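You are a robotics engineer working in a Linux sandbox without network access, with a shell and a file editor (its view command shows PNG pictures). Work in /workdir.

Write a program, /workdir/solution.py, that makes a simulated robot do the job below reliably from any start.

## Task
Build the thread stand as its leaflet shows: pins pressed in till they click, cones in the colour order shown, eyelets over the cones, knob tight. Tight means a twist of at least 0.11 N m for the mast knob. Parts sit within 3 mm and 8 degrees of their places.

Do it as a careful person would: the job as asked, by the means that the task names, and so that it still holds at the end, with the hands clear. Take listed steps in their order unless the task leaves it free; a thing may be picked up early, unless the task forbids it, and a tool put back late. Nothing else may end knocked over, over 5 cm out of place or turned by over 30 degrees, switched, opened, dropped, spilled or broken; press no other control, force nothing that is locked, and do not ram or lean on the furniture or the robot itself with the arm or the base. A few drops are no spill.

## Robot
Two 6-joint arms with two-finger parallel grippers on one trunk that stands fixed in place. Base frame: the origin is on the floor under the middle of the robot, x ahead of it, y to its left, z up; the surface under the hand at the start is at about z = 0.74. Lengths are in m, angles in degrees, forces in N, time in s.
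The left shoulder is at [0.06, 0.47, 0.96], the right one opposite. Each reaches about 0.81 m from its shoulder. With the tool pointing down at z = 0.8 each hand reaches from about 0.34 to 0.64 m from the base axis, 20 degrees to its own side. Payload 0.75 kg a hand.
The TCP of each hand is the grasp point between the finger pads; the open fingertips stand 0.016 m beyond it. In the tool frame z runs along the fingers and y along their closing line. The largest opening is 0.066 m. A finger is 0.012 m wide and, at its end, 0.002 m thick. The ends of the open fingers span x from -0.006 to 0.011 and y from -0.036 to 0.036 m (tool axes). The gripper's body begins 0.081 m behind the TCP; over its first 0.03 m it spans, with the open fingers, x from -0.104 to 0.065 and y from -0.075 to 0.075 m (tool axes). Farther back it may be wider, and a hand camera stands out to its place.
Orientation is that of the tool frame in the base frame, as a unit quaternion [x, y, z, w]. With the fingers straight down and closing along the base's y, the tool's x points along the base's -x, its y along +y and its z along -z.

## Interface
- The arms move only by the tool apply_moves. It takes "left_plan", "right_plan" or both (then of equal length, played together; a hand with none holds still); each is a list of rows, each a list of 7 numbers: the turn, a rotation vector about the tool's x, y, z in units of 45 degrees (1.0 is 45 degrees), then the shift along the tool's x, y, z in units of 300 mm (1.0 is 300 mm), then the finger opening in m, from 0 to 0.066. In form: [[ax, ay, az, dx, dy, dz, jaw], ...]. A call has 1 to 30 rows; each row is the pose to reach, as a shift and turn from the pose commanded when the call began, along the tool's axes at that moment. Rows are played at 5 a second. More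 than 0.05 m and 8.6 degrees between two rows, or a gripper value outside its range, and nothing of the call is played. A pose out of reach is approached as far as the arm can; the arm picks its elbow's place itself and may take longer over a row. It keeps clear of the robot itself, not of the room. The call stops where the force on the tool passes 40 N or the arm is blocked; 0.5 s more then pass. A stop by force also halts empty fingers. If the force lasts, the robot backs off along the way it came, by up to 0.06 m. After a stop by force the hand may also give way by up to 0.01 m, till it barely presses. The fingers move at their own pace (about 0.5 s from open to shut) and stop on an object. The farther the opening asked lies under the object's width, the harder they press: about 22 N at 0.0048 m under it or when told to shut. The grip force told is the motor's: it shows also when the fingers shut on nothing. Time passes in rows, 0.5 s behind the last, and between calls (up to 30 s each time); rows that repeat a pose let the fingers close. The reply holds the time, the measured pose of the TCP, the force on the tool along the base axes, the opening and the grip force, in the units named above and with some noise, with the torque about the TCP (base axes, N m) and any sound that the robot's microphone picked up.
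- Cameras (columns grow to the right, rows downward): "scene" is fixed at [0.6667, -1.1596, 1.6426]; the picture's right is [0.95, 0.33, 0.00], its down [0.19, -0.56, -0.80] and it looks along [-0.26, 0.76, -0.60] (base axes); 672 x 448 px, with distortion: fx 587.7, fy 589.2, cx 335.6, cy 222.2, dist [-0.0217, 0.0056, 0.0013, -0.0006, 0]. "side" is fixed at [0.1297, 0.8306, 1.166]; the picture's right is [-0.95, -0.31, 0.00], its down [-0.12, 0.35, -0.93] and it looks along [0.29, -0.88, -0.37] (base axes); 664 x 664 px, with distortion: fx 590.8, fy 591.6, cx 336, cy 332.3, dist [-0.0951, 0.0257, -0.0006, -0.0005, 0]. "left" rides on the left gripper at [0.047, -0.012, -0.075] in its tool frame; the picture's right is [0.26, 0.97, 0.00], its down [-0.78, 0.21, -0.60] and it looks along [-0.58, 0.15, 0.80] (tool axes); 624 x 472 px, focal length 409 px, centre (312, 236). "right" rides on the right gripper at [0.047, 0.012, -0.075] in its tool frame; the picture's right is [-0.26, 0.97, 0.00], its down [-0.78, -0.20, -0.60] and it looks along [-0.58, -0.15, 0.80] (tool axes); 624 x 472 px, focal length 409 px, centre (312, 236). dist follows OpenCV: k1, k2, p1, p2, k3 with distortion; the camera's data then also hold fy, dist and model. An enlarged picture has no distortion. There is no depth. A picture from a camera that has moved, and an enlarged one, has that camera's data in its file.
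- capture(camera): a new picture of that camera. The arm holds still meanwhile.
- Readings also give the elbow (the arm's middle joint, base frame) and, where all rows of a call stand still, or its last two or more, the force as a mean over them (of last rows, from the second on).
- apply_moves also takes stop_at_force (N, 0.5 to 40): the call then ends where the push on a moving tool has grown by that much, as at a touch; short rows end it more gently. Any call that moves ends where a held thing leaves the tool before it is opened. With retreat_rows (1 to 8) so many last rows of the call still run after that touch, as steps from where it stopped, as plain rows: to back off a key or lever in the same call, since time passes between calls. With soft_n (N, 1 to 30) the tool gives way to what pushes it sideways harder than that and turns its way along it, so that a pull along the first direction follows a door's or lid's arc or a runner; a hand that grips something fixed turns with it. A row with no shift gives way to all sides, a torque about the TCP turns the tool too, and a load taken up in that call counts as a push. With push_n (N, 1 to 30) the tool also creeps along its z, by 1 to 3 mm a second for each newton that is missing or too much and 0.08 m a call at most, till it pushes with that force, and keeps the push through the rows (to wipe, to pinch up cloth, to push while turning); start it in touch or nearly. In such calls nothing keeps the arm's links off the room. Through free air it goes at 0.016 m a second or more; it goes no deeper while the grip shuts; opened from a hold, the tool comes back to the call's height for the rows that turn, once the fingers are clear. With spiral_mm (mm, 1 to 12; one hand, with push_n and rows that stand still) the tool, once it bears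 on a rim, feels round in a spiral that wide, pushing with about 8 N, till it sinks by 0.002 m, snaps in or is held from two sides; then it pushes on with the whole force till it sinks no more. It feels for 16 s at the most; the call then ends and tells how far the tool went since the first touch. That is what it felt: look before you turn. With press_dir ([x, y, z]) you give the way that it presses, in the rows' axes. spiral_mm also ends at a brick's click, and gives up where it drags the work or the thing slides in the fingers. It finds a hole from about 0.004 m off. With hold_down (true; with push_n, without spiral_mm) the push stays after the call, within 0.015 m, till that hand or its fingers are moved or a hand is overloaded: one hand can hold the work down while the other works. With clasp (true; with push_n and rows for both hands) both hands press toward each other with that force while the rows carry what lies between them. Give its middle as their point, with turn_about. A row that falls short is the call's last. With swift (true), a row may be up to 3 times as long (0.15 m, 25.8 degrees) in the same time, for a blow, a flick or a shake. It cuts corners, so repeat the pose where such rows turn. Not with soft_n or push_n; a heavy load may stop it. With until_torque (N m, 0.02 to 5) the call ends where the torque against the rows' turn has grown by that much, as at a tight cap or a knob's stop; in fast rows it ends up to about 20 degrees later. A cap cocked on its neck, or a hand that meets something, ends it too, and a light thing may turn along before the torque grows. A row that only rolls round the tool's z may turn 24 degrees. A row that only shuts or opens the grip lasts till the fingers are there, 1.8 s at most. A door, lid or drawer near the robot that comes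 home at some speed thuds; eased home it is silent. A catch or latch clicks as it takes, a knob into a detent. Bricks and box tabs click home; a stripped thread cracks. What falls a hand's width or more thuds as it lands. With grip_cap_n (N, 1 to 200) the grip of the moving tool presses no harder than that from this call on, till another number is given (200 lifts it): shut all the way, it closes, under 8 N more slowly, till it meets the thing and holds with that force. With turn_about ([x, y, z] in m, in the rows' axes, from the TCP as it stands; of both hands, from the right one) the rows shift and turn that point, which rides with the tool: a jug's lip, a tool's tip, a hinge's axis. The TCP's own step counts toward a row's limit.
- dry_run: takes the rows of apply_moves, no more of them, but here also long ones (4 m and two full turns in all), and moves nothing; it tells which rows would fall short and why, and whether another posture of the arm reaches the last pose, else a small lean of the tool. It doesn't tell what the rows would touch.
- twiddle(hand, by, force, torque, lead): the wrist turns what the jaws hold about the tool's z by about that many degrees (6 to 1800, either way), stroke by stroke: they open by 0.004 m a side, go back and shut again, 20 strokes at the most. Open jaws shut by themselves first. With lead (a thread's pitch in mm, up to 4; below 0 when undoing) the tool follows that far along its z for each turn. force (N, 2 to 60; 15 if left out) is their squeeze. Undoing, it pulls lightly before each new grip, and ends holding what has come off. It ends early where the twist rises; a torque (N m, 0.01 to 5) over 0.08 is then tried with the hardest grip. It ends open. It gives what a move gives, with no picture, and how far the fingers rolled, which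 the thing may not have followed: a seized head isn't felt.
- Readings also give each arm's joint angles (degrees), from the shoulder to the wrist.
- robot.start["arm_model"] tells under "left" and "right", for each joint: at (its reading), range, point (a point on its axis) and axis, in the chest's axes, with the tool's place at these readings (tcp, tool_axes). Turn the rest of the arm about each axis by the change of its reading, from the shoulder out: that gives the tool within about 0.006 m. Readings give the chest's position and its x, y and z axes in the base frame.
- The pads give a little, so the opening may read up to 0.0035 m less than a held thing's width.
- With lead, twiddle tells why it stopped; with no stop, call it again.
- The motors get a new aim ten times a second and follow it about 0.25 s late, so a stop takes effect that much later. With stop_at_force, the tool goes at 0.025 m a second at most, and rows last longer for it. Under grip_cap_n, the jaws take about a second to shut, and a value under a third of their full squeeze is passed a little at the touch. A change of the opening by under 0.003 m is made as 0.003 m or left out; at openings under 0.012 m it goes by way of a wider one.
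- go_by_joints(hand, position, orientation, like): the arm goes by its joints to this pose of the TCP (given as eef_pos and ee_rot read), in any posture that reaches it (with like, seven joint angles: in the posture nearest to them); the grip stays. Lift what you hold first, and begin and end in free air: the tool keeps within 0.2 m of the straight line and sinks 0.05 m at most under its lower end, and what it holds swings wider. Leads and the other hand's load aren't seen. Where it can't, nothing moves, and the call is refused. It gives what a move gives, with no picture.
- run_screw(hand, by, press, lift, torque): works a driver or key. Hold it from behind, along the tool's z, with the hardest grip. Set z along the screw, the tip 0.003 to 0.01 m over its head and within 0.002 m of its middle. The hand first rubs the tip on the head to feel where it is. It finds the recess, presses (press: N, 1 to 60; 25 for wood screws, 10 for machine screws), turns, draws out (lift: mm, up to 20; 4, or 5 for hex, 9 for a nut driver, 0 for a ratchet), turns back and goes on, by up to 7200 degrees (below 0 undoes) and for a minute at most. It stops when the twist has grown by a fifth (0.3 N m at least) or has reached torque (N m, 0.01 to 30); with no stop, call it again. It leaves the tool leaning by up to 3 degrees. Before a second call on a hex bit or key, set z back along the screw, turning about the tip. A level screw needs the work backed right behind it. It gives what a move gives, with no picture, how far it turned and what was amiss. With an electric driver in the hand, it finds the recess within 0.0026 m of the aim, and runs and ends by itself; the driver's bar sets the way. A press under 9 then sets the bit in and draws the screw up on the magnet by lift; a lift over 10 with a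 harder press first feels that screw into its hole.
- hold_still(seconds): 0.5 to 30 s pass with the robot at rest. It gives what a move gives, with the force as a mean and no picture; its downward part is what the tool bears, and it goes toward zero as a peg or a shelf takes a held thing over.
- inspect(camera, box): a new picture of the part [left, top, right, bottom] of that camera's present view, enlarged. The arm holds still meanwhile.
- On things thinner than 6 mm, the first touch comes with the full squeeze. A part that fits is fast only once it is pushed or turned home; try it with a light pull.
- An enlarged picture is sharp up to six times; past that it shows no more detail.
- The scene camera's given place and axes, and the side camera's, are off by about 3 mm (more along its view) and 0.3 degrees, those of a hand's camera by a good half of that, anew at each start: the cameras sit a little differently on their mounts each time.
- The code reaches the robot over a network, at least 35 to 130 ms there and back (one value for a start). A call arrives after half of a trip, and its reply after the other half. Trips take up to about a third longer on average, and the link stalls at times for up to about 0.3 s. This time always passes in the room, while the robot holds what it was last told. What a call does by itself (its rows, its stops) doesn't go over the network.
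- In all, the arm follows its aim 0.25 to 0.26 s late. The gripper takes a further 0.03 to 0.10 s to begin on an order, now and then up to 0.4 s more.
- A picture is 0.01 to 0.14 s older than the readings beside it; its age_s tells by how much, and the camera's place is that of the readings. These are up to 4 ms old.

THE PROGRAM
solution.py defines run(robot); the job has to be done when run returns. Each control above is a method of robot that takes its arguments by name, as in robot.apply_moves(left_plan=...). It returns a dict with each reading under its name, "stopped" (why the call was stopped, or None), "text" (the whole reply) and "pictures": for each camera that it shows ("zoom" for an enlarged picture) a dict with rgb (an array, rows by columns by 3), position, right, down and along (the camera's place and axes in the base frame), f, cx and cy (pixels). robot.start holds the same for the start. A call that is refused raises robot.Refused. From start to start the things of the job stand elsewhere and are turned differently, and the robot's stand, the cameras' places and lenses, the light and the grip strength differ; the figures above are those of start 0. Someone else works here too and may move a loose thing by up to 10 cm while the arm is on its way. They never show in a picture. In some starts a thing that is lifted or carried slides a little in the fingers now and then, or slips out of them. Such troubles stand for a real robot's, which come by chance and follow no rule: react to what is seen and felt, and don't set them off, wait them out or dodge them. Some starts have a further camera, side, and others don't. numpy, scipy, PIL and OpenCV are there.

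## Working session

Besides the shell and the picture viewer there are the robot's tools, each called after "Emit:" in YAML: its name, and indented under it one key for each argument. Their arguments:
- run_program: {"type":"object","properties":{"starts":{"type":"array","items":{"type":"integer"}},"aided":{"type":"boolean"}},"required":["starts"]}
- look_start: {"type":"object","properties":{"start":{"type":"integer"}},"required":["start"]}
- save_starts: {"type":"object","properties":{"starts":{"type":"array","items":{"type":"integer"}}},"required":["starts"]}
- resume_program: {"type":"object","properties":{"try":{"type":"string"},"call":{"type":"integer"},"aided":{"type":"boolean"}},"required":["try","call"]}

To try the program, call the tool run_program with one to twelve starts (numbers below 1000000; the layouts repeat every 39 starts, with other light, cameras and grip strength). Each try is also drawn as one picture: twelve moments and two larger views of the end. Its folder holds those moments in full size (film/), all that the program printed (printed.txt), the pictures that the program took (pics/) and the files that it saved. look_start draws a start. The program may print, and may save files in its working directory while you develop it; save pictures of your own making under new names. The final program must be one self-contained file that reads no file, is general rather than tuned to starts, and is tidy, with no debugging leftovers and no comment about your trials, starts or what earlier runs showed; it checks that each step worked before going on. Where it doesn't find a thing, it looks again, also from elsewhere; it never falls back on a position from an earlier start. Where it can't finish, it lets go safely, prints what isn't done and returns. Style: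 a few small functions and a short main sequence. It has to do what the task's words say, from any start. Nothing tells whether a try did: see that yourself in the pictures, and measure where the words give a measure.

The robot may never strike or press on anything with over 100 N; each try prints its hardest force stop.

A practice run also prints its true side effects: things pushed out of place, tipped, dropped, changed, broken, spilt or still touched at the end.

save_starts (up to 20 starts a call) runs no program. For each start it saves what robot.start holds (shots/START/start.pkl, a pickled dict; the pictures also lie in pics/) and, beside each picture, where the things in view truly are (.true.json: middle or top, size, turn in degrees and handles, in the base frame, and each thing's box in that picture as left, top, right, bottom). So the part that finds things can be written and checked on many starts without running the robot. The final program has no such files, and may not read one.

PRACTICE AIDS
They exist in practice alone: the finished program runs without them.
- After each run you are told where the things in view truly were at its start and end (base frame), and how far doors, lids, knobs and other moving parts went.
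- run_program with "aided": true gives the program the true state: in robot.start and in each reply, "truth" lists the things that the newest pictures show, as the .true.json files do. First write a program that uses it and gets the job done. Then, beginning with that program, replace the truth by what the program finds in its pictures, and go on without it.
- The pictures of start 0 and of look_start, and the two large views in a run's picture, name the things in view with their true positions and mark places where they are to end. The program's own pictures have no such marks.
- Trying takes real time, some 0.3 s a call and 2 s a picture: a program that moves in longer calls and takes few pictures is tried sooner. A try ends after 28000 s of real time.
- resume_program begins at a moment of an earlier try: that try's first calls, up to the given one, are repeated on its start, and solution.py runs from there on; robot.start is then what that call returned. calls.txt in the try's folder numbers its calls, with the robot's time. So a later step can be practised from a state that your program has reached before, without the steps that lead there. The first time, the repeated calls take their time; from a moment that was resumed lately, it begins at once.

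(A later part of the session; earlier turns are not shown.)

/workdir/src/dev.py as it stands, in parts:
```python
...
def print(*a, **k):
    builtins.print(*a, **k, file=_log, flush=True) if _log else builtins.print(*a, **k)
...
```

```bash
cd /workdir; cat src/i_job.py src/dev.py exp/common.py exp/full.py exp/r.py build.py; cat tools/step.sh tools/brief.sh
```

```text
# -------------------------------------------------------------------- knob

KNOB_HOLDS = np.array([pose for pose, _ in grips((4, 0, 8), (41, 48, 54))])
BAR_LEVEL, KNOB_LEVEL, THREAD = 200, 212, 6


def sweep(knob):
    """The arm, and its tool poses round the knob's axis, that give the longest clockwise stroke."""
    turns, sweeps = HANDLING[KNOB].turns, []
    for arm in knob.cell.arms:
        for hold, costs in zip(KNOB_HOLDS, rate(arm, knob, shift(knob.point()), .01, KNOB_HOLDS, skip=[knob])):
            for first in range(len(turns)):
                order = first - np.arange(len(turns))
                sweeps.append((arm, turns[order[:np.isfinite(costs[order]).argmin()][1:-2]] @ hold))
    return max(sweeps, key=lambda way: len(way[1]))


def swing_to(arm, knob, tools, first, half=.04):
    """Swings the open fingers round the knob to one of the tool poses, and measures the knob there."""
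    now = norm(tools[:, :3, :3] - arm.pose()[:3, :3], axis=(1, 2)).argmin()
    way = np.linspace(now, first - 1, abs(now - first + 1) + 1).round().astype(int)
    q = solve(arm.root(), shift(knob.point()) @ tools)
    arm.follow((q[way], .9), (q[[first]], .1))
    knob.loosen((.2, .2, .4, .2, .2, 0))
    if not look([arm], knob, knob.point(), half):
        raise Trouble('the knob is not on the mast')


def wind(arm, knob, tools, squeeze, **limit):
    """Takes the knob at the first tool pose, turns it through the others and lets go; tells whether it resisted."""
    start = shift(knob.point()) @ tools[0]
    if norm((start - arm.pose())[:3, 3]) > 2 * MM:
        arm.settle(start, (1.2 * MM, 2 * MM))
    arm.grip(0, grip_cap_n=squeeze)
    SHOW(arm, 'wind from', start)  # dev
    axis = knob.point() + ((arm.pose() - start)[2, 3] - 1.5 * MM) * Z
    turned = arm.follow((solve(arm.root(), shift(axis) @ tools), .6 if limit else 1), free=False, **limit)
    SHOW(arm, f'wound {limit} h {(knob.local()[2, 3] / MM - KNOB_LEVEL):.1f} skew {skew(knob.cell) / DEG:.1f}', shift(axis) @ tools[-1])  # dev
    arm.grip(opening(knob, .016))
    return not turned


def skew(cell):
    return heading((inv(cell.base.pose()) @ cell.bar.pose())[:3, 0])


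def screw_down(arm, knob, tools):
    """Runs the knob down with a light grip, then turns it with a hard one until it has resisted twice."""
    strokes, stops = 90 / (len(tools) - 2), 0
    for _ in range(int(.9 * THREAD * strokes)):
        swing_to(arm, knob, tools, 1)
        wind(arm, knob, tools[1:], 12)
    for _ in range(int(THREAD * strokes)):
        swing_to(arm, knob, tools, 1)
        resisted = wind(arm, knob, tools[1:9] if stops else tools[1:], 200, until_torque=.19 if stops else .1)
        stops = (stops + 1) * resisted
        if stops > 1 and knob.local()[2, 3] < (KNOB_LEVEL + 3) * MM:
            return
    raise Trouble('the knob does not get tight')


def tighten(knob):
    """Screws the knob tight, then eases the bar, which it drags along, back over the cones."""
    arm, tools = sweep(knob)
    if len(tools) < 7:
        raise Trouble('no room to turn the knob')
    arm.jaw = opening(knob, .016)
    go(arm, shift(knob.point()) @ tools[0] @ shift(-.05 * Z))
    look([arm], knob, knob.point(), .04)
    arm.slide(shift(knob.point()) @ tools[0], .3)
    screw_down(arm, knob, tools)
    for _ in range(3):
        swing_to(arm, knob, tools, 4, .12)
        if abs(error := skew(knob.cell)) < 1.5 * DEG:
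            break
        wind(arm, knob, spin(2, np.linspace(0, -.7 * error, 4)) @ tools[4], 5, until_torque=.05)
    arm.slide(arm.pose() @ shift(-.05 * Z), .5)


# --------------------------------------------------------------------- job

def read_colours(cell, views):
    """Sorts the cones from left to right, as in the leaflet's drawing of the stand from above."""
    rings = (np.outer(-74 - 34.5 * np.arange(4), Y)[:, None] + 38 * Z + 7 * np.roll(around(16), 1, 1)) * MM
    tones = np.full((len(views), 64, 3), np.nan)
    for view, tone in zip(views, tones):
        points = carry(inv(view.camera()) @ cell.leaflet.pose(), rings.reshape(-1, 3))
        seen = view.shows(points, [cell.leaflet])
        tone[seen] = view.tones(view.pixels(points[seen]))
    inks = np.nanmedian(tones.reshape(-1, 4, 16, 3), (0, 2))
    if np.isnan(inks).any():
        raise Trouble('the colour order cannot be read')
    cell.cones = max(permutations(cell.cones), key=lambda cones: (inks * [cone.shape.paint for cone in cones]).sum())
    print('Colour order:', ', '.join(cone.name for cone in cell.cones))


def steps(cell):
    """The leaflet's steps: the things to choose from, and the seat. What they would wall in is moved out first."""
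    base, mast, order = cell.base, cell.mast, (1, 2, 0, 3)
    for thing in (cell.bobbin, cell.knob):
        if (np.abs(thing.point() - base.point((80, 0, 0)))[:2] < (.12, .22)).all():
            yield [thing], aside(thing)
    for y in ROW:
        yield cell.pins, Seat(base, (0, y, 3.6), 18.4, 7, 1, clicks=True)
    pins = sorted(cell.pins, key=lambda pin: -pin.point()[1])
    for k in order:
        yield cell.pads, Seat(pins[k], (0, 0, 18.4), 85, 45, 1)
    for k in order:
        yield cell.holders, Seat(pins[k], (0, 0, 26.4), 77, 30, 1)
    yield [cell.bobbin], Seat(base, PEG, 18, 10, .5)
    yield [mast], Seat(base, SOCKET - 18 * Z, 18, 1, 1.5, lean=10)
    for k in order:
        yield [cell.cones[k]], Seat(pins[k], (0, 0, 26.4), 77, 3, 2)
    yield [cell.bar], Seat(mast, (0, 0, BAR_LEVEL), 24, 2, .5)
    yield [cell.knob], Seat(mast, (0, 0, KNOB_LEVEL + THREAD), THREAD, 1, .7)


def stand_clear(cell):
    """Sets down what a hand still holds and takes both hands away."""
    for arm in cell.arms:
        with suppress(Trouble, cell.robot.Refused):
            if thing := arm.held:
                put(arm, thing, aside(thing))
        with suppress(Trouble, cell.robot.Refused):
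            arm.grip(max(arm.jaw, arm.gap + .01))
            park(arm)


def run(robot):
    cell = Cell(robot)
    try:
        read_colours(cell, survey(cell))
        for things, seat in steps(cell):
            install(things, seat)
        tighten(cell.knob)
        print('The thread stand is built.')
    except (Trouble, robot.Refused) as trouble:
        left = [thing.name for thing in cell.loose if not thing.placed]
        print(f'Stopped: {trouble}. Not done:', ', '.join(left + ['tightening the knob']))
    stand_clear(cell)
# development hooks (never part of the final file)
import pickle, os, time
np.set_printoptions(precision=3, suppress=True, linewidth=170)
_st = dict(n=0, last=None, lag=[], save=True, verbose=True)
def TRACE(view, uv, met, w): _st['last'] = (view, uv, met, w)
def NOTE(thing, share, change, after, least):
    last, _st['last'] = _st['last'], None
    if last is None or change is None:
        if _st['verbose']: print('   fit', thing.name, 'not in view')
        return
    view, uv, met, w = last; _st['n'] += 1
    if _st['verbose']: print(f"   fit {_st['n']} {view.arm.side[0]} {thing.name} share {share:.2f} n {len(uv)} w {norm(w):.1f} d {(change[:3]/MM).round(1)} {(change[3:]/DEG).round(1)} sd {(np.sqrt(np.diag(after))/np.repeat([MM,DEG],3)).round(2)}", '' if share >= least else 'FAIL')
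    if _st['save']:
        im = view.rgb[..., ::-1].copy()
        for p, m in zip(uv, met): cv2.circle(im, (int(p[0]*16), int(p[1]*16)), 14, (0, 255, 0) if m > .5 else (0, 0, 255), -1, cv2.LINE_AA, 4)
        cv2.putText(im, f"{_st['n']} {thing.name} {share:.2f}", (4, 465), 0, .7, (0, 255, 255), 2)
        os.makedirs('fits', exist_ok=True); cv2.imwrite(f"fits/{_st['n']:03d}.jpg", im)
def LAG(arm, wanted, ways, ok): pass
def SHOW(arm, tag='', goal=None):
    r = arm.reply; T = arm.pose()
    print(f"{r['time_s']:.1f} {arm.side[0]} {tag} p {(T[:3,3]/MM).round(1)}", '' if goal is None else f"err {((T-goal)[:3,3]/MM).round(1)} {(untwist(T@inv(goal))[3:]/DEG).round(1)}", 'F', arm.force, 'M', r[arm.side+'_moment'], 'gap', arm.gap, r[arm.side+'_finger_force'], r['stopped'] or '', {k: v for k, v in r.items() if not k.startswith(('left', 'right', 'chest')) and k not in ('text', 'pictures', 'truth', 'time_s', 'stopped')} or '')
def TRUTH(reply, name): return [t for t in reply.get('truth', []) if name in t['name']]
def FIXED(robot, cam, P, half):
    pic = robot.start['pictures'][cam] if cam in robot.start.get('pictures', {}) else robot.capture(camera=cam)['pictures'][cam]
    Q = carry(inv(camera_pose(pic)), np.array([P], float))[0]; u, v = Q[:2]/Q[2]*pic['f']+[pic['cx'], pic['cy']]
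    H, W = pic['rgb'].shape[:2]; k = half*pic['f']/Q[2]
    return robot.inspect(camera=cam, box=[float(x) for x in (max(0, u-k*W/H), max(0, v-k), min(W, u+k*W/H), min(H, v+k))])
import builtins
_log = open('log.txt', 'w') if 'runs' in os.getcwd() else None
def print(*a, **k):
    builtins.print(*a, **k, file=_log, flush=True) if _log else builtins.print(*a, **k)
def SIGHT(kept):
    if _st['verbose']: print('   sightings', [np.round(k, 3).tolist() for k in kept[:7]])
def ADOPT(thing, outcomes):
    if _st.get('adopt', True): print('   adopt', thing.name, [(round(float(o[0]), 2), ((o[1][:2, 3] + o[3][thing.slots][:2]) / MM).round().astype(int).tolist()) for o in outcomes[1:]])
def PLAN(cost, thing, arm, grip, seat, goal):
    _st['plan'] = cost; g = None if grip is None else HANDLING[thing.shape].grips[grip]
    if _st.get('plans', True): print(f"PLAN {thing.name} at {(thing.point()/MM).round()} {arm.side} cost {cost:.1f}", '' if g is None else f"tilt {np.arctan2(-g[2,0],-g[2,2])/DEG:.0f} off {g[1,3]/MM:.0f}", 'goal' if seat is goal else 'relay', (seat.local[:3,3]/MM).round())
def WATCH(arm, merit, d): print(f'   watch {arm.side} merit {merit:.2f} az {heading(d)/DEG:.0f} el {np.arcsin(unit(d)[2])/DEG:.0f} dist {norm(d):.2f}')
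def WHERE(thing, seat):
    slots = np.union1d(thing.ancestry(), seat.parent.ancestry()); T, _, S = thing.belief.predict(lambda x: inv(seat.parent.pose(x) @ seat.local) @ thing.pose(x), slots)
    R = T[:3, :3]; print('   where', thing.name, (T[:3, 3]/MM).round(1), 'lean', (T[:2, 2]/DEG).round(1), 'yaw', round(heading(T[:3, 0])/DEG, 1), 'sd', (np.sqrt(np.diag(R@S[:3, :3]@R.T))/MM).round(2), 'own', (thing.belief.x[thing.slots]/np.repeat([MM, DEG], 3)).round(1))
def SEE(cell, tag, P):
    if _st.get('see'):
        cam = 'side' if 'side' in _st.get('cams', ()) else 'scene'; r = FIXED(cell.robot, cam, P, .07); _st['n'] += 1
        im = r['pictures']['zoom']['rgb'][..., ::-1].copy(); cv2.putText(im, f"{_st['n']} {tag}", (4, 25), 0, .8, (0, 255, 255), 2); os.makedirs('see', exist_ok=True); cv2.imwrite(f"see/{_st['n']:03d}.jpg", im)
def MISHAP(arm, thing):
    SHOW(arm, 'MISHAP ' + thing.name); print('   believed', (thing.point()/MM).round(), 'text:', arm.reply['text'][:300].replace('\n', ' '))
    r = arm.robot.capture(camera='scene'); print('   truth', [(t['name'], t.get('centre'), t.get('size'), t.get('yaw')) for t in r.get('truth', []) if thing.name.split()[-1] in t['name']])
    _st['n'] += 1; os.makedirs('see', exist_ok=True); cv2.imwrite(f"see/{_st['n']:04d}_mishap.jpg", r['pictures']['scene']['rgb'][..., ::-1])
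    if 'save_state' in globals(): save_state(arm.cell, f"mishap{_st['n']}")
def LOCATE(thing, shares):
    if _st.get('locate', True): print('   locate', thing.name, np.round(shares, 2), 'own', (thing.belief.x[thing.slots]/np.repeat([MM, DEG], 3)).round(1))
def LOOK(arms, thing, point, half):
    if _st.get('record') and 'dump' in globals():
        os.makedirs('looks', exist_ok=True); dump(thing.cell, f"looks/{_st['calls']}", (thing.cell, arms, thing, point, half)); print('   LOOK', _st['calls'], thing.name)
class Counting:
    def __init__(s,robot,n=0): s._r=robot; _st['calls']=n
    def __getattr__(s,k):
        v=getattr(s._r,k)
        if not callable(v) or k=='Refused': return v
        def f(**kw): _st['calls']+=1; return v(**kw)
        return f
class _P(pickle.Pickler):
    def persistent_id(s,o):
        if isinstance(o,type) and o.__name__ in('Cell','Arm','Thing','Belief','View','Shape','Seat'): return ('class',o.__name__)
        if o is s.robot: return ('robot',)
        if isinstance(o,Shape):
            for k,v in list(globals().items())+list(CONES.items()):
                if v is o: return ('shape',k)
class _U(pickle.Unpickler):
    def persistent_load(s,p): return s.robot if p[0]=='robot' else CONES[p[1]] if p[1] in CONES else globals()[p[1]]
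def save_state(c,name):
    with open(name+'.state','wb') as f: p=_P(f); p.robot=c.robot; p.dump((c,_st.get('calls')))
    print('STATE',name,'call',_st.get('calls'))
def dump(c,name,what):
    with open(name,'wb') as f: p=_P(f); p.robot=c.robot; p.dump(what)
def load_state(robot,path,take=True):
    u=_U(open('/workdir/runs/'+path+'.state','rb')); u.robot=robot=Counting(robot); c,_st['calls']=u.load()
    for t in c.things: t.__dict__.setdefault('seat',None)
    if take:
        for a in c.arms: a.take(robot.start)
    return c
def gaze0(arm, P, dist, az, tilt, px=(0,-.3)):
    T = pointing(0*Z, az*DEG, tilt*DEG); C = T@arm.mount()
    return shift(np.array(P)-carry(C, unit(np.array([[*px,1.]]))*dist)[0])@T
def radial(arm,P): return heading(np.array(P)-arm.shoulder)/DEG
def zoom0(arm, P, half):
    Q = carry(inv(arm.pose()@arm.mount()), np.array([P]))[0]; u,v = Q[:2]/Q[2]*408.7+[312,236]; k=min(max(half*408.7/Q[2],40),235)
    u=np.clip(u,k*1.32,624-k*1.32); v=np.clip(v,k,472-k)
    return arm.snap([max(0,u-k*1.32),max(0,v-k),min(624,u+k*1.32),min(472,v+k)])
_run,_install,_survey,_Cell,_tighten,_steps=run,install,survey,Cell,tighten,steps
def go_on(robot,state=None,last=None,**st):
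    """Runs the real main; with a state, from after that state's step on."""
    global install,survey,Cell,tighten,read_colours,steps
    st={**dict(save=True,verbose=True,see=False,adopt=True,record=True),**st}
    class Done(Exception): pass
    def survey(c):
        _st.update(save=False,verbose=False,adopt=False); views=_survey(c); _st.update(st); return views
    def steps(c):
        if not state: c.step=0; save_state(c,'s0')
        for things,seat in _steps(c):
            on=[t for t in things if t.placed and t.parent is seat.parent and norm((t.local()-seat.local)[:3,3])<.01]
            if not on and not all(t.placed for t in things): yield things,seat
    def install(things,seat):
        c=things[0].cell; c.step+=1; print('STEP',c.step,things[0].name,f'cpu {time.process_time():.0f} wall {time.time()-t0:.0f}')
        try: _install(things,seat)
        except Trouble as t:
            print('Trying FAILED STEP',t)
            if things[0].name in('pin','mast','knob'): raise
            stand_clear(c)
        save_state(c,f's{c.step}')
        if c.step==last: raise Done
    def tighten(knob):
        print('STEP tighten',f'cpu {time.process_time():.0f} wall {time.time()-t0:.0f}'); _tighten(knob); print('STEP end',f'cpu {time.process_time():.0f} wall {time.time()-t0:.0f}')
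    t0=time.time(); _st['cams']=list(robot.start.get('pictures',{}))
    if state:
        c=load_state(robot,state); _st.update(st); Cell=lambda robot:c; survey=read_colours=lambda *a:None
    else: robot=Counting(robot)
    try: _run(robot)
    except Done: pass
def run(robot): go_on(robot)
def run(robot):
    go_on(robot,'037_start0/s4',last=12)
import sys, glob
final = sys.argv[1] == 'final'
text = ''.join(open(f).read() for f in sorted(glob.glob('/workdir/src/?_*.py')))
if final:
    text = ''.join(l for l in text.splitlines(True) if not l.rstrip().endswith('# dev'))
else:
    text += '\n\n' + open('/workdir/src/dev.py').read()
    for f in sys.argv[1:]:
        if f != 'dev': text += '\n\n' + open(f).read()
open('/workdir/solution.py', 'w').write(text)
compile(text, 'solution.py', 'exec'); print(len(text.splitlines()), 'lines')
#!/bin/bash
# step.sh RUN STEP [lines] [width] : log of one step, good fits of other things dropped
awk -v s="STEP $2 " 'index($0,"STEP ")==1{on=index($0,s)==1; if(on) name=$3=="felt"?"pad":$3=="cone"?"holder":$3=="guide"?"bar":$4=="cone"?$3:$3} on && !/not in view/ && (!/^   fit/ || index($0,name))' /workdir/runs/$1/log.txt | sed -E 's/ M \[[^]]*\]//; s/ +/ /g; s/ sd \[[^]]*\]//; s/\[ /[/g; s/ \]/]/g; s/felt pad/pad/; s/share //; s/ n [0-9]+//' | head -${3:-60} | cut -c1-${4:-140}
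#!/bin/bash
# brief.sh RUNPREFIX : steps, plans and troubles
for d in /workdir/runs/$1*; do echo "== $(basename $d)"; grep -E "^(STEP|PLAN|Trying|Stopped|The thread|missing)|truth|STOPPED" $d/log.txt | sed -E 's/ +/ /g; s/ cpu [0-9]+ wall/ w/; s/^PLAN [a-z ]+ at / /; s/\.\]/]/g; s/\. / /g; s/ off 0//; s/goal \[[^]]*\]/goal/; s/cost //' | cut -c1-${2:-150} | awk '/^STEP/{printf "\n%s",$0; next} /^ \[/{printf "%s;",$0; next} {printf "\n   %s",$0}'; echo; done
```

```bash
cd /workdir; tools/step.sh 043_start1 1 40 170; echo ......; tools/step.sh 043_start1 2 120 190
```

```text
STEP 1 pin cpu 43 wall 220
PLAN pin at [558. -169. 744.] right cost 3.9 tilt 28 off 0 relay [0. -43. 9.]
 LOOK 38 pin
 fit 399 r pin 0.77 w 0.3 d [-0.1 0.1 0.] [0. -0.2 0.] 
 fit 401 r pin 0.91 w 0.7 d [-0.2 0.2 0.1] [-0.2 -0.1 0.] 
 fit 402 r pin 0.77 w 0.6 d [0.1 0.1 -0.3] [0.1 -0.1 -0.] 
 fit 403 r pin 0.90 w 0.7 d [-0.1 0.1 0.1] [-0. 0. 0.] 
 fit 404 r pin 0.79 w 0.3 d [0.1 -0.1 -0.1] [0. -0. -0.] 
 fit 405 r pin 0.89 w 0.6 d [-0. 0.1 0.] [0. 0. 0.] 
 locate pin [0.79 0.89] own [0.1 -0.2 -0.1 -0. 0.1 -0.]
84.5 r settle p [557.4 -170.5 815.2] err [-0.2 -1.5 1.7] [0.2 -0.2 -0.3] F [0.7 0.1 1.4] gap 0.0244 0.1 
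86.3 r settle p [557.8 -167.9 811.7] err [0.2 1.1 -1.8] [-0.1 0.1 0.1] F [1. 0. 2.5] gap 0.0244 0.0 
87.5 r lower -0.3 p [556.9 -168.4 800.7] err [-0.7 0.5 -0.3] [0.1 0.2 0.5] F [1. 1.2 1.6] gap 0.0244 0.0 
88.8 r gripped p [557.4 -169.1 800.6] F [0.43 1.06 2.96] gap 0.0067 32.7 
 watch left merit 2.25 az 85 el 19 dist 0.22
 LOOK 47 pin
 fit 409 l pin 0.80 w 1.0 d [0.4 -0.3 -1.8] [0.1 -0.3 0.] 
 fit 410 r pin 0.93 w 2.0 d [-0. 0.2 0.7] [-0.1 0.2 -0.] 
 fit 411 l pin 1.00 w 0.5 d [0.1 0. 0.] [-0. -0. 0.] 
 fit 412 r pin 0.95 w 0.5 d [-0. 0.1 0.] [0. -0. -0.] 
 fit 413 l pin 0.83 w 1.8 d [0.9 0.6 0.4] [-0. -0. -0.] 
 fit 414 r pin 0.93 w 1.0 d [-0.3 -0. 0.2] [0. 0. 0.] 
 fit 415 l pin 1.00 w 0.7 d [0.2 0.1 -0.1] [0. -0. 0.] 
 fit 416 r pin 0.94 w 0.5 d [-0. 0. -0.] [0. -0. 0.] 
 locate pin [0.83 0.93 1. 0.94] own [0. 0. 1.4 -0. -0.1 -0.]
 where pin [1. 0.6 27.3] lean [-0.1 -0.5] yaw 48.5 own [0. 0. 1.4 -0. -0.1 -0.]
101.3 r settle p [491.5 2. 824.2] err [-0.8 1.5 0.4] [0. -0. 0.] F [-1.6 -1.5 1.1] gap 0.0067 33.3 
103.0 r settle p [493.8 -0. 824.] err [1.6 -0.5 0.3] [0.1 -0.1 0.1] F [1.6 0.3 1.6] gap 0.0067 33.3 
104.8 r settle p [491.3 -0.4 824.] err [-1. -0.9 0.3] [-0.2 0. -0.1] F [0. -0.8 1.3] gap 0.0067 32.5 
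106.6 r settle p [490.6 -2.1 820.1] err [-1.7 -2.6 -3.6] [-0.4 0.4 0.1] F [-2.9 -3.9 1.2] gap 0.0067 32.8 
107.7 r lower 2.3 p [492.8 2. 815.] err [0.5 1.5 2.3] [-0.1 -0.2 0.2] F [-7. -8.4 1.8] gap 0.0067 33.2 
108.5 r lower 1.7 p [492.7 1.8 814.4] err [0.5 1.3 1.7] [0.3 -0.2 0.2] F [6.4 7.7 -3.2] gap 0.0067 32.8 
 LOOK 57 pin
 fit 420 l pin 0.81 w 0.7 d [-1.5 0. 0.6] [-0.1 0.6 -0.] 
 fit 421 r pin 0.80 w 1.0 d [-0.3 -0.4 -0.] [-0.3 0.4 0.] 
 fit 422 l pin 1.00 w 0.6 d [-0.1 0.1 0.] [0. 0. -0.] 
 fit 423 r pin 0.77 w 0.1 d [-0. 0. 0.] [0. -0. 0.] 
 fit 424 l pin 0.83 w 0.1 d [0. 0. 0.] [-0. -0. -0.] 
 fit 425 r pin 0.78 w 0.7 d [0.2 -0.1 -0.1] [0. 0. 0.] 
 fit 426 l pin 1.00 w 0.5 d [-0. 0.1 0.] [0. 0. 0.] 
......
STEP 2 pin cpu 57 wall 434
PLAN pin at [563. -218. 744.] right cost 1.3 tilt 46 off 0 goal [0. 43. 4.]
 LOOK 131 pin
 fit 528 r pin 0.91 w 0.9 d [0.3 0.4 -0.1] [0.2 -0.4 -0.] 
 fit 530 r pin 0.89 w 0.8 d [-0.2 0.2 0.1] [-0.1 0. -0.] 
 fit 531 r pin 0.89 w 1.0 d [0.2 0.5 -0.2] [-0.2 -0.3 -0.] 
 fit 532 r pin 0.98 w 0.3 d [0. 0. 0.] [-0. -0. 0.] 
 fit 533 r pin 0.89 w 0.2 d [0. -0. -0.1] [-0. -0. 0.] 
 fit 534 r pin 0.98 w 0.2 d [0. 0. 0.] [-0. -0. 0.] 
 locate pin [0.89 0.98] own [0. -0.7 -0.1 0.3 0.5 0.]
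197.6 r settle p [563. -215.6 814.2] err [2.3 1.3 1.] [0.2 -0.4 -0.3] F [-5.7 -4.9 2.4] gap 0.0241 0.0 
199.2 r settle p [562.4 -216.6 811.8] err [1.7 0.3 -1.4] [0.1 -0.2 -0.1] F [-4.9 -4.5 1.7] gap 0.0241 0.2 
200.7 r settle p [562.1 -218.1 815.1] err [1.4 -1.2 1.9] [0.1 0.1 0.1] F [-4.9 -5. 2.2] gap 0.0241 0.2 
202.5 r settle p [561.4 -217.1 813.3] err [0.7 -0.1 0.] [0.2 -0.2 0.] F [-3.9 -3.5 2.] gap 0.0241 0.0 
203.7 r lower 2.1 p [561.3 -215.8 802.9] err [0.7 1.1 2.1] [0.5 -0.4 0.] F [-1.1 -1. 1.8] gap 0.0241 0.1 
204.4 r lower 0.9 p [560.8 -216.3 801.6] err [0.2 0.6 0.9] [0.3 -0.3 0.] F [-1.4 0.3 1.1] gap 0.0241 0.0 
205.4 r gripped p [560.7 -216.4 801.6] F [-3.84 -2.75 2.25] gap 0.0063 33.5 
 watch left merit 1.94 az 123 el 12 dist 0.28
 LOOK 143 pin
 fit 540 l pin 0.31 w 1.7 d [3.7 0.1 0.4] [-0.1 -6.7 -0.] FAIL
 fit 541 r pin 0.16 w 0.4 d [1.1 0.2 -0.1] [0.2 -1.4 -0.] FAIL
 fit 542 l pin 0.32 w 3.5 d [-4.3 -0.2 9.6] [-0.2 5.7 0.] FAIL
 fit 543 r pin 0.03 w 0.3 d [0.5 0.1 0.] [-0. 0. -0.1] FAIL
 fit 544 l pin 0.27 w 1.7 d [3.7 0.1 0.3] [-0.2 -6.6 -0.1] FAIL
 fit 545 r pin 0.12 w 0.4 d [-0.2 0.4 0.] [0.4 0.1 -0.] FAIL
 fit 546 l pin 0.57 w 3.4 d [-4.4 -0.1 9.5] [-0.1 5.9 0.] 
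 fit 547 r pin 0.00 w 0.0 d [0. 0. 0.] [0. 0. 0.] FAIL
 locate pin [0. 0. 0.57 0.] own [-6.5 -0. -6.1 0. 5.9 -0.1]
 fit 548 l pin 0.34 w 1.6 d [-5. 0.2 7.7] [-0.3 -3.3 -0.1] FAIL
 fit 549 r pin 0.13 w 1.6 d [10.5 0.4 -0.9] [-0.3 -10.1 -0.5] FAIL
 fit 550 l pin 0.50 w 3.0 d [22.8 0.3 -3.] [0.3 -1.5 -0.] 
 fit 551 r pin 0.03 w 0.4 d [-0. 0.3 0.] [0. 0.1 -0.1] FAIL
 fit 552 l pin 0.36 w 0.8 d [0.3 0.4 0.1] [-0.2 0.3 -0.1] FAIL
 fit 553 r pin 0.09 w 1.2 d [-0. -0.6 -0.1] [-1.2 0.5 -0.1] FAIL
 fit 554 l pin 0.38 w 1.1 d [-1. 0. 0.] [0. 0.9 0.] FAIL
 fit 555 r pin 0.03 w 0.4 d [0. 0.3 0.] [0. 0.1 -0.1] FAIL
 locate pin [0. 0. 0. 0.] own [-13. 0. 17.5 -0.2 -1.5 0.2]
 fit 556 r pin 0.04 w 0.1 d [0.3 0. 0.] [-0.1 0.4 -0.] FAIL
 fit 557 l pin 0.50 w 3.0 d [22.8 0.3 -3.] [0.3 -1.5 -0.] 
 fit 558 r pin 0.09 w 1.2 d [-0. -0.6 -0.1] [-1.2 0.4 -0.1] FAIL
 fit 559 l pin 0.29 w 0.7 d [-0.1 0.3 0.1] [-0.2 0.6 -0.1] FAIL
 fit 560 r pin 0.03 w 0.4 d [0. 0.3 0.] [0. 0.1 -0.1] FAIL
 fit 561 l pin 0.38 w 1.1 d [-1. 0. 0.] [0. 0.9 0.] FAIL
 fit 562 r pin 0.09 w 1.2 d [-0. -0.6 -0.1] [-1.2 0.5 -0.1] FAIL
 fit 563 l pin 0.36 w 0.8 d [0.3 0.4 0.1] [-0.2 0.3 -0.1] FAIL
 locate pin [0. 0. 0. 0.] own [-13. 0. 17.5 -0.2 -1.5 0.2]
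 where pin [-3.7 -3.1 42.8] lean [5. 3.5] yaw 36.3 own [-6.5 -0. -6.1 0. 5.9 -0.1]
221.6 r settle p [486.3 88. 824.4] err [-1.5 0.5 -0.3] [-0.2 -0.2 0.2] F [-3.9 -6.1 2.4] gap 0.0067 33.0 
 LOOK 148 pin
 fit 569 l pin 0.29 w 2.6 d [3.2 -0.1 1.3] [-0.2 -9.3 0.] FAIL
 fit 570 r pin 0.10 w 1.0 d [0.5 0.9 0.2] [0.9 1.1 -0.1] FAIL
 fit 571 l pin 0.40 w 3.5 d [-1. 0. 6.4] [0. 6.4 0.] 
 fit 572 r pin 0.00 w 0.0 d [0. 0. 0.] [0. 0. 0.] FAIL
 fit 573 l pin 0.30 w 1.0 d [-0.7 0. -0.1] [0.2 -0.3 0.] FAIL
 fit 574 r pin 0.11 w 1.5 d [-0.3 -1.4 -0.1] [-1.7 1.1 0.1] FAIL
 fit 575 l pin 0.37 w 0.4 d [0.1 -0.1 -0.2] [-0. -0.1 0.] FAIL
 fit 576 r pin 0.04 w 0.9 d [0.2 0.9 0.1] [0.6 -0.1 -0.2] FAIL
 locate pin [0. 0. 0. 0.] own [-13.4 -0. -6.6 0. 12.3 -0.1]
 fit 577 l pin 0.43 w 2.7 d [3.8 -0.4 5.5] [1.3 -15.2 0.7] FAIL
 fit 578 r pin 0.05 w 1.4 d [-8.7 -1. 1.] [-1.2 10.9 0.1] FAIL
 fit 579 l pin 0.36 w 3.0 d [23.5 0.2 -3.3] [0.1 -3.6 0.] FAIL
 fit 580 r pin 0.18 w 2.9 d [12.5 0.4 17.7] [0.4 -5.4 -0.] FAIL
 fit 581 l pin 0.39 w 4.9 d [-0.6 1.1 5.4] [5.1 -12. 1.4] FAIL
 fit 582 r pin 0.04 w 0.9 d [2.8 0. -0.2] [-0.3 3.1 -0.1] FAIL
 fit 583 l pin 0.44 w 3.2 d [22.8 0.1 -3.2] [0. -0.1 0.] FAIL
 fit 584 r pin 0.16 w 3.0 d [13.5 1. 17.] [0.9 -6.4 -0.1] FAIL
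 locate pin [0. 0. 0. 0.] own [-6.4 -0. -6. 0. 5.9 -0.1]
 fit 585 r pin 0.18 w 2.9 d [12.5 0.4 17.7] [0.4 -5.4 -0.] FAIL
 fit 586 l pin 0.36 w 3.0 d [23.5 0.2 -3.3] [0.1 -3.6 0.] FAIL
 fit 587 r pin 0.05 w 1.4 d [-8.7 -1. 1.] [-1.2 10.9 0.1] FAIL
 fit 588 l pin 0.43 w 2.7 d [3.8 -0.4 5.5] [1.3 -15.2 0.7] FAIL
 fit 589 r pin 0.16 w 3.0 d [13.5 1. 17.] [0.9 -6.4 -0.1] FAIL
 fit 590 l pin 0.44 w 3.2 d [22.8 0.1 -3.2] [0. -0.1 0.] FAIL
 fit 591 r pin 0.04 w 0.9 d [2.8 0. -0.2] [-0.3 3.1 -0.1] FAIL
 fit 592 l pin 0.39 w 4.9 d [-0.6 1.1 5.4] [5.1 -12. 1.4] FAIL
 locate pin [0. 0. 0. 0.] own [-6.4 -0. -6. 0. 5.9 -0.1]
Trying again: the pin is not where it should be.
221.6 r MISHAP pin p [486.6 87.6 824.4] F [-3.9 -6.1 2.4] gap 0.0067 33.0 
 believed [488. 88. 783.] text: time_s: 221.6 left_eef_pos: [0.389, 0.25, 0.8102] left_ee_rot: [0.447, 0.772, -0.237, 0.385] left_contact_force: [0.4, -0.3, 2.8] left_moment: [-0.1, 0.01, -0
 truth [('spool pin', [0.491, 0.167, 0.796], [0.008, 0.008, 0.103], -83.0)]
STATE mishap593 call 153
PLAN pin at [486. 87. 884.] right cost 1.2 goal [0. 43. 4.]
 watch left merit 1.72 az 119 el 24 dist 0.26
 LOOK 156 pin
 fit 599 l pin 0.14 w 0.4 d [0.9 -0.1 0.5] [-0.1 -0.2 0.] FAIL
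 fit 600 r pin 0.15 w 1.8 d [-3.4 -1.8 0.3] [-1.8 2.2 0.2] FAIL
 fit 601 l pin 0.03 w 1.7 d [-5.2 -0.1 1.4] [-0.2 3.9 0.] FAIL
 fit 602 r pin 0.17 w 1.4 d [-3.5 -1. 0.2] [-1.3 2.3 0.1] FAIL
 fit 603 l pin 0.15 w 0.5 d [1.1 -0. 0.6] [-0. -0.3 0.] FAIL
 fit 604 r pin 0.12 w 0.3 d [0.2 -0.3 -0.] [-0.3 0.1 0.] FAIL
 fit 605 l pin 0.06 w 2.2 d [-5.1 -0.4 3.7] [-0.3 4.2 0.1] FAIL
 fit 606 r pin 0.19 w 1.8 d [-3.6 -1.3 0.2] [-1.9 3.1 0.] FAIL
 locate pin [0. 0. 0. 0.] own [-13.4 -0. -6.5 0. 12.2 -0.1]
 fit 607 l pin 0.36 w 4.2 d [26.5 -0.1 5.8] [-0.1 -40.2 -0.] FAIL
 fit 608 r pin 0.28 w 4.2 d [-15.6 1.9 20.2] [3.3 0.1 0.1] FAIL
 fit 609 l pin 0.58 w 2.7 d [25.9 0.1 4.7] [0.1 -13.6 -0.] 
 fit 610 r pin 0.25 w 1.7 d [0.2 2.1 1.3] [2.5 -3.2 -0.] FAIL
 fit 611 l pin 0.27 w 1.5 d [-0.6 -0.1 -1.1] [-0.1 7.4 -0.] FAIL
 fit 612 r pin 0.26 w 2.9 d [0.3 1.7 0.9] [-0.4 1. -0.9] FAIL
 fit 613 l pin 0.55 w 1.1 d [-0.6 0.1 -1.2] [0.1 4.7 0.1] 
 fit 614 r pin 0.11 w 1.5 d [-0.2 1.6 0.6] [0.6 0.9 -0.4] FAIL
 locate pin [0. 0. 0.55 0.] own [-27.6 0. 6.9 -0.1 3.4 0.]
 fit 615 r pin 0.50 w 2.5 d [-8.3 -0.1 16.8] [0.4 7. 0.1] 
 fit 616 r pin 0.42 w 2.0 d [1.5 -0.4 -0.4] [-1.6 -1.7 -0.3] FAIL
 fit 617 l pin 0.14 w 1.9 d [-4.7 0.9 0.5] [1.1 -2.8 -0.] FAIL
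 fit 618 r pin 0.69 w 1.3 d [-2.3 0.4 0.9] [0.4 0.8 -0.] 
 fit 619 r pin 0.34 w 2.0 d [1.1 -0.3 -0.] [-0.8 3.7 -0.1] FAIL
 fit 620 l pin 0.11 w 2.2 d [-2.3 0.5 0.3] [0.6 -4.9 0.] FAIL
 locate pin [0.69 0. 0. 0.] own [-25.5 -0.3 -19.4 -0.4 20.1 0.6]
 where pin [-8.7 -5.2 52.4] lean [7.3 2.5] yaw 23.8 own [-25.5 -0.3 -19.4 -0.4 20.1 0.6]
236.3 r settle p [491. 91.3 803.9] err [0.5 1.6 4.1] [0.3 -0.2 -0.1] F [-3.6 -7.8 3.2] gap 0.0067 32.8 
 LOOK 161 pin
 fit 626 l pin 0.24 w 3.3 d [-6.2 0.6 -0.5] [0.7 -6.2 0.1] FAIL
 fit 627 r pin 0.37 w 1.9 d [1.1 0.6 -2.7] [0.4 0.9 -0.3] FAIL
 fit 628 l pin 0.02 w 2.4 d [7.6 -0.4 1.5] [-0.6 -3.3 0.] FAIL
 fit 629 r pin 0.58 w 2.3 d [-5.9 0.3 -2.3] [0.1 4.2 -0.1] 
 fit 630 l pin 0.17 w 3.7 d [-3.8 0.7 -0.2] [0.7 -7.3 -0.] FAIL
 fit 631 r pin 0.44 w 1.5 d [-2.2 0.4 0.6] [0.9 -0.3 0.1] 
 fit 632 l pin 0.04 w 0.8 d [-1. 0.1 0.1] [0.1 0.7 -0.1] FAIL
 fit 633 r pin 0.57 w 0.7 d [-0.6 0.1 0.1] [0.1 0.7 -0.] 
```

```bash
cd /workdir; cat tools/mont.py; R=runs/043_start1/fits; python tools/mont.py view/a.jpg 3 0.7 $R/534.jpg $R/540.jpg $R/541.jpg $R/542.jpg $R/543.jpg runs/043_start1/see/0593_mishap.jpg; ls runs/043_start1/see; sed -n 128,146p runs/043_start1/calls.txt | cut -c1-200
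```

```text
import sys, cv2, numpy as np
def mont(files, cols, out, scale=1.0, labels=None):
    ims=[cv2.imread(f) if isinstance(f,str) else f for f in files]
    ims=[cv2.resize(i,None,fx=scale,fy=scale,interpolation=cv2.INTER_AREA if scale<1 else cv2.INTER_CUBIC) if scale!=1 else i for i in ims]
    h=max(i.shape[0] for i in ims); w=max(i.shape[1] for i in ims)
    rows=(len(ims)+cols-1)//cols
    M=np.zeros((rows*h,cols*w,3),np.uint8)
    for k,i in enumerate(ims):
        r,c=divmod(k,cols)
        M[r*h:r*h+i.shape[0],c*w:c*w+i.shape[1]]=i
        lab = labels[k] if labels else (files[k][-28:] if isinstance(files[k],str) else str(k))
        cv2.putText(M,lab,(c*w+3,r*h+14),0,0.45,(0,255,255),1,cv2.LINE_AA)
    cv2.imwrite(out,M)
if __name__=='__main__':
    mont(sys.argv[4:],int(sys.argv[2]),sys.argv[1],float(sys.argv[3]))
0593_mishap.jpg
0717_mishap.jpg
128 180.1 s inspect
129 185.4 s apply_moves
130 189.4 s apply_moves
131 194.9 s apply_moves
132 194.9 s capture
133 195.2 s inspect
134 197.6 s apply_moves
135 199.2 s apply_moves
136 200.7 s apply_moves
137 202.5 s apply_moves
138 203.7 s apply_moves
139 204.4 s apply_moves
140 205.4 s apply_moves
141 207.0 s apply_moves
142 210.7 s apply_moves
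143 217.1 s apply_moves
144 217.2 s capture
145 217.3 s capture
146 217.5 s inspect
```

View /workdir/view/a.jpg

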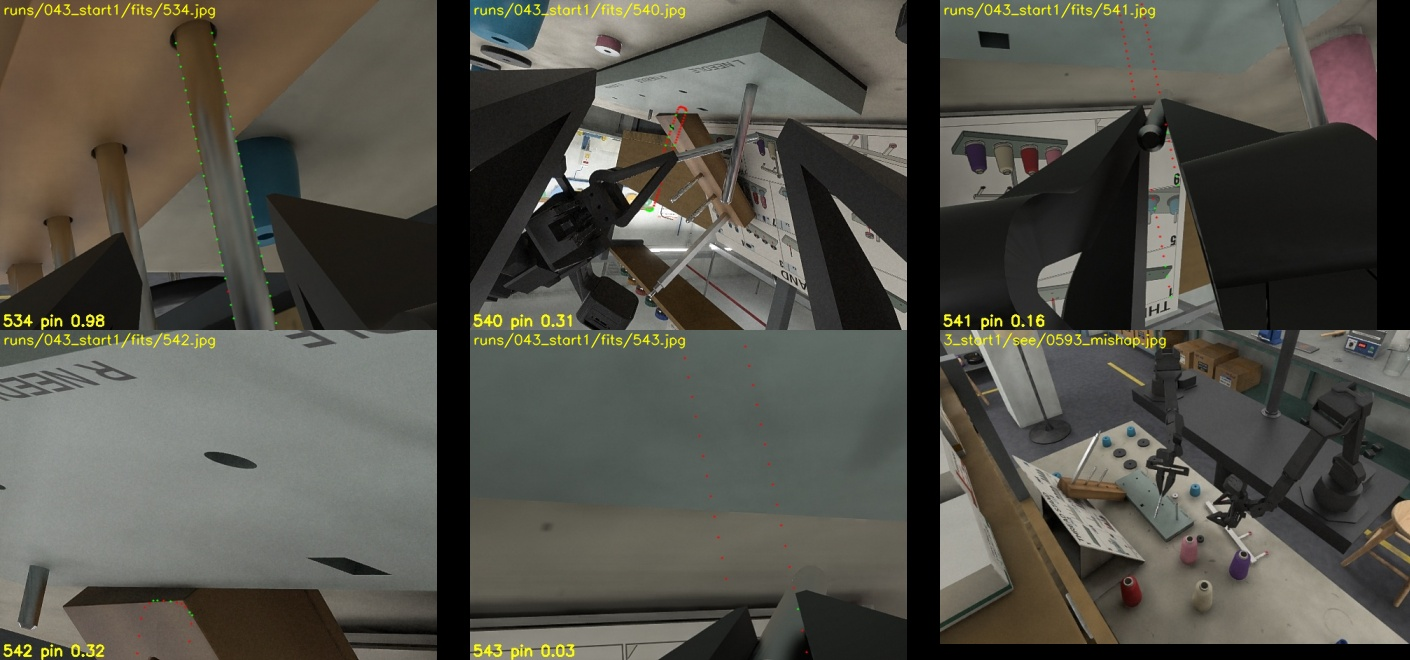

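```bash
cd /workdir; tools/step.sh 043_start5 3 40 190; ls runs/043_start5 runs/043_start5/see; for s in 1 5 8 9 11 16 20 23 28 36 38; do echo "== $s: $(grep -E '^   fit [0-9]+ . rack' runs/043_start$s/log.txt | sed -E 's/ +/ /g' | awk -F'[][]' '{split($2,a," "); split($4,b," "); m=sqrt(a[1]^2+a[2]^2); if(m>1.5) printf "(%.1f,%.1f,%.1fd) ",a[1],a[2],b[3]}')"; done
```

```text
STEP 3 pin cpu 57 wall 437
PLAN pin at [587. -340. 744.] right cost 0.5 tilt 28 off 0 goal [0. -43. 4.]
 LOOK 116 pin
 fit 504 r pin 0.71 w 0.4 d [-0.1 0.2 0.] [-0.2 0.1 -0.] 
 fit 507 r pin 0.93 w 0.7 d [0. 0.3 0.1] [-0. -0.2 -0.] 
 fit 508 r pin 0.86 w 2.7 d [-0.4 0.5 -1.2] [-0.6 -0.5 0.] 
 fit 509 r pin 0.94 w 1.5 d [0.5 -0.3 -0.4] [0.1 0.1 0.] 
 fit 510 r pin 0.86 w 1.5 d [0.1 -0.2 -0.6] [-0. -0. 0.] 
 fit 511 r pin 0.92 w 1.0 d [0.2 -0.1 -0.2] [0. 0.1 0.] 
 locate pin [0.86 0.92] own [0.1 -0.9 -0.8 0.4 0.4 0.]
194.1 r settle p [585.3 -340.5 813.] err [1. -1.2 0.5] [0.2 -0.4 -0.6] F [0.8 -1. 1.7] gap 0.0238 0.1 
195.9 r settle p [584.1 -340.6 810.9] err [-0.1 -1.2 -1.6] [0. 0.1 0.3] F [0.3 -0.3 2.] gap 0.0238 0.0 
197.1 r lower -0.3 p [584.7 -339.1 799.7] err [0.5 0.3 -0.3] [-0.1 0.6 0.2] F [-5.8 -2.9 1.8] gap 0.0238 0.0 
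198.1 r gripped p [586.1 -338.6 800.3] F [-3.98 -2.08 1.53] gap 0.0068 21.6 
203.3 r STOPPED p [593. -212.8 909.3] F [0.2 -0.4 -1.6] gap 0.0 17.1 stopped in row 15 (right hand): the arm was blocked (hand on something outside); the commanded pose is now the measured o
Trying again: the right arm was stopped on its way.
203.3 r MISHAP pin p [593. -212.8 909.3] F [0.2 -0.4 -1.6] gap 0.0 17.1 stopped in row 15 (right hand): the arm was blocked (hand on something outside); the commanded pose is now the measure
 believed [593. -217. 852.] text: time_s: 203.3 left_eef_pos: [0.2795, 0.4711, 1.0744] left_ee_rot: [-0.027, 0.991, 0.005, -0.129] left_contact_force: [-2.1, 0.3, -0.8] left_moment: [0.01, -
 truth [('spool pin', [0.492, 0.114, 0.795], [0.008, 0.008, 0.103], -4.0)]
STATE mishap512 call 125
 fit 513 r pin 0.11 w 1.5 d [-0.1 1.5 -0.2] [-1.7 -0.1 0.] FAIL
 fit 514 r pin 0.17 w 1.3 d [-0.3 1.5 -1.7] [-0.2 -0.8 0.] FAIL
 adopt pin [(-0.25, [0, -43]), (-0.25, [0, -43])]
 sightings [[0.879, 0.458, -0.271, -1.249], [0.79, 0.62, -0.142, 2.661], [0.765, 0.619, -0.11, -1.96], [0.698, 0.647, -0.109, 1.812], [0.694, 0.729, -0.138, -1.125], [0.671, 0.682, -0.161, -
 fit 515 r pin 0.21 w 3.8 d [-11.6 10.5 0.5] [0. 0. 0.] FAIL
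 fit 516 r pin 0.06 w 3.6 d [-7.8 12.5 0.4] [0. 0. 0.] FAIL
 fit 517 r pin 0.00 w 0.2 d [-0.6 0.8 0.] [0. 0. 0.] FAIL
 fit 518 r pin 0.01 w 2.0 d [-7.5 3.9 -0.] [0. 0. 0.] FAIL
 fit 519 r pin 0.11 w 1.1 d [-3.1 -3.1 -0.] [-0. 0. 0.] FAIL
 fit 520 r pin 0.15 w 2.4 d [3.6 -9.3 0.] [-0. -0. 0.] FAIL
 fit 521 r pin 0.23 w 3.1 d [-11.3 -5.7 0.4] [-0. 0. -0.] FAIL
 fit 522 r pin 0.05 w 0.3 d [1. -0.8 0.] [-0. -0. 0.] FAIL
 fit 523 r pin 0.06 w 0.5 d [-0.9 1.9 0.] [0. 0. -0.] FAIL
 fit 524 r pin 0.10 w 0.8 d [2.1 2.4 -0.] [0. -0. -0.] FAIL
 fit 525 r pin 0.25 w 2.3 d [9.6 0.7 -0.1] [0. -0. -0.] FAIL
 fit 526 r pin 0.12 w 2.1 d [4.1 7.6 0.] [0. -0. -0.] FAIL
 fit 527 r pin 0.07 w 1.4 d [-5. -2.8 0.] [-0. 0. 0.] FAIL
 adopt pin [(-1.25, [458, -271]), (-1.0, [620, -142]), (-1.0, [619, -110])]
 fit 528 l pin 0.07 w 0.4 d [0.4 0.3 -0.1] [-0.2 0.2 0.] FAIL
 fit 529 l pin 0.12 w 0.5 d [0.5 0.4 -0.1] [-0.1 0.2 0.] FAIL
runs/043_start5:
calls.txt
film
film.png
fits
log.txt
looks
mishap512.state
pics
printed.txt
s0.state
s1.state
s2.state
see
solution.py

runs/043_start5/see:
0512_mishap.jpg
== 1: 
== 5: (1.5,0.6,0.3d) 
== 8: (-1.4,0.8,0.1d) 
== 9: 
== 11: (-0.3,1.5,-0.1d) 
== 16: (-2.8,3.3,0.3d) (0.6,-3.6,0.4d) (-2.5,0.5,-0.4d) 
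== 20: (-0.3,-2.0,0.4d) (-1.8,2.4,0.1d) (-0.7,-1.6,0.4d) 
== 23: 
== 28: (-0.0,-2.0,0.3d) (-0.5,1.5,-0.1d) (-1.1,1.2,0.2d) 
== 36: (-0.5,2.6,0.1d) (1.3,-2.7,-0.0d) (0.1,2.0,0.4d) 
== 38: (-1.7,-0.1,-0.2d) (-1.4,1.1,0.0d) (0.2,-1.7,-0.0d) (-0.1,-1.8,-0.0d) 
```

```bash
cd /workdir; ls runs/043_start5/film runs/043_start1/film; python tools/mont.py view/a.jpg 2 1 runs/043_start5/see/0512_mishap.jpg runs/043_start5/fits/513.jpg; cat runs/043_start5/printed.txt | head -20; python - <<'E'
import json,glob
for s in (1,5):
    f=glob.glob(f'/workdir/shots/{s}/pics/*scene*.true.json')
    print(f)
    for t in json.load(open(f[0])) if isinstance(json.load(open(f[0])),list) else json.load(open(f[0]))['things']:
        if any(k in t['name'] for k in('rack','pin','mast','block','base')): print({k:v for k,v in t.items() if k!='box'})
E
```

```text
runs/043_start1/film:
00_0s.png
01_27s.png
02_81s.png
03_105s.png
04_136s.png
05_175s.png
06_224s.png
07_280s.png
08_351s.png
09_436s.png
10_543s.png
11_638s.png

runs/043_start5/film:
00_0s.png
01_20s.png
02_34s.png
03_83s.png
04_104s.png
05_122s.png
06_138s.png
07_166s.png
08_197s.png
09_230s.png
10_255s.png
11_286s.png
Traceback (most recent call last):
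  File "solution.py", line 1306, in install
    put(arm, thing, seat)
    ~~~^^^^^^^^^^^^^^^^^^
  File "solution.py", line 1253, in put
    go(arm, tool(seat.depth + .015, seat.lean))
    ~~^^^^^^^^^^^^^^^^^^^^^^^^^^^^^^^^^^^^^^^^^
  File "solution.py", line 827, in go
    raise Trouble(f'the {arm.side} arm was stopped on its way')
<run_path>.Trouble: the right arm was stopped on its way

During handling of the above exception, another exception occurred:

Traceback (most recent call last):
  File "solution.py", line 1588, in run
    def run(robot): go_on(robot)
['/workdir/shots/1/pics/000_scene.true.json']
{'name': 'mast', 'centre': [0.573, -0.378, 0.856], 'size': [0.012, 0.012, 0.224], 'yaw': -85.0, 'tilt': 0, 'foot_top_z': [0.744, 0.968]}
{'name': 'spool pin', 'centre': [0.554, -0.179, 0.795], 'size': [0.008, 0.008, 0.103], 'yaw': -85.0, 'tilt': 0, 'foot_top_z': [0.744, 0.847]}
['/workdir/shots/5/pics/000_scene.true.json']
{'name': 'mast', 'centre': [0.585, -0.44, 0.856], 'size': [0.012, 0.012, 0.224], 'yaw': -90.0, 'tilt': 0, 'foot_top_z': [0.744, 0.968]}
{'name': 'spool pin', 'centre': [0.585, -0.24, 0.795], 'size': [0.008, 0.008, 0.103], 'yaw': -90.0, 'tilt': 0, 'foot_top_z': [0.744, 0.847]}
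```

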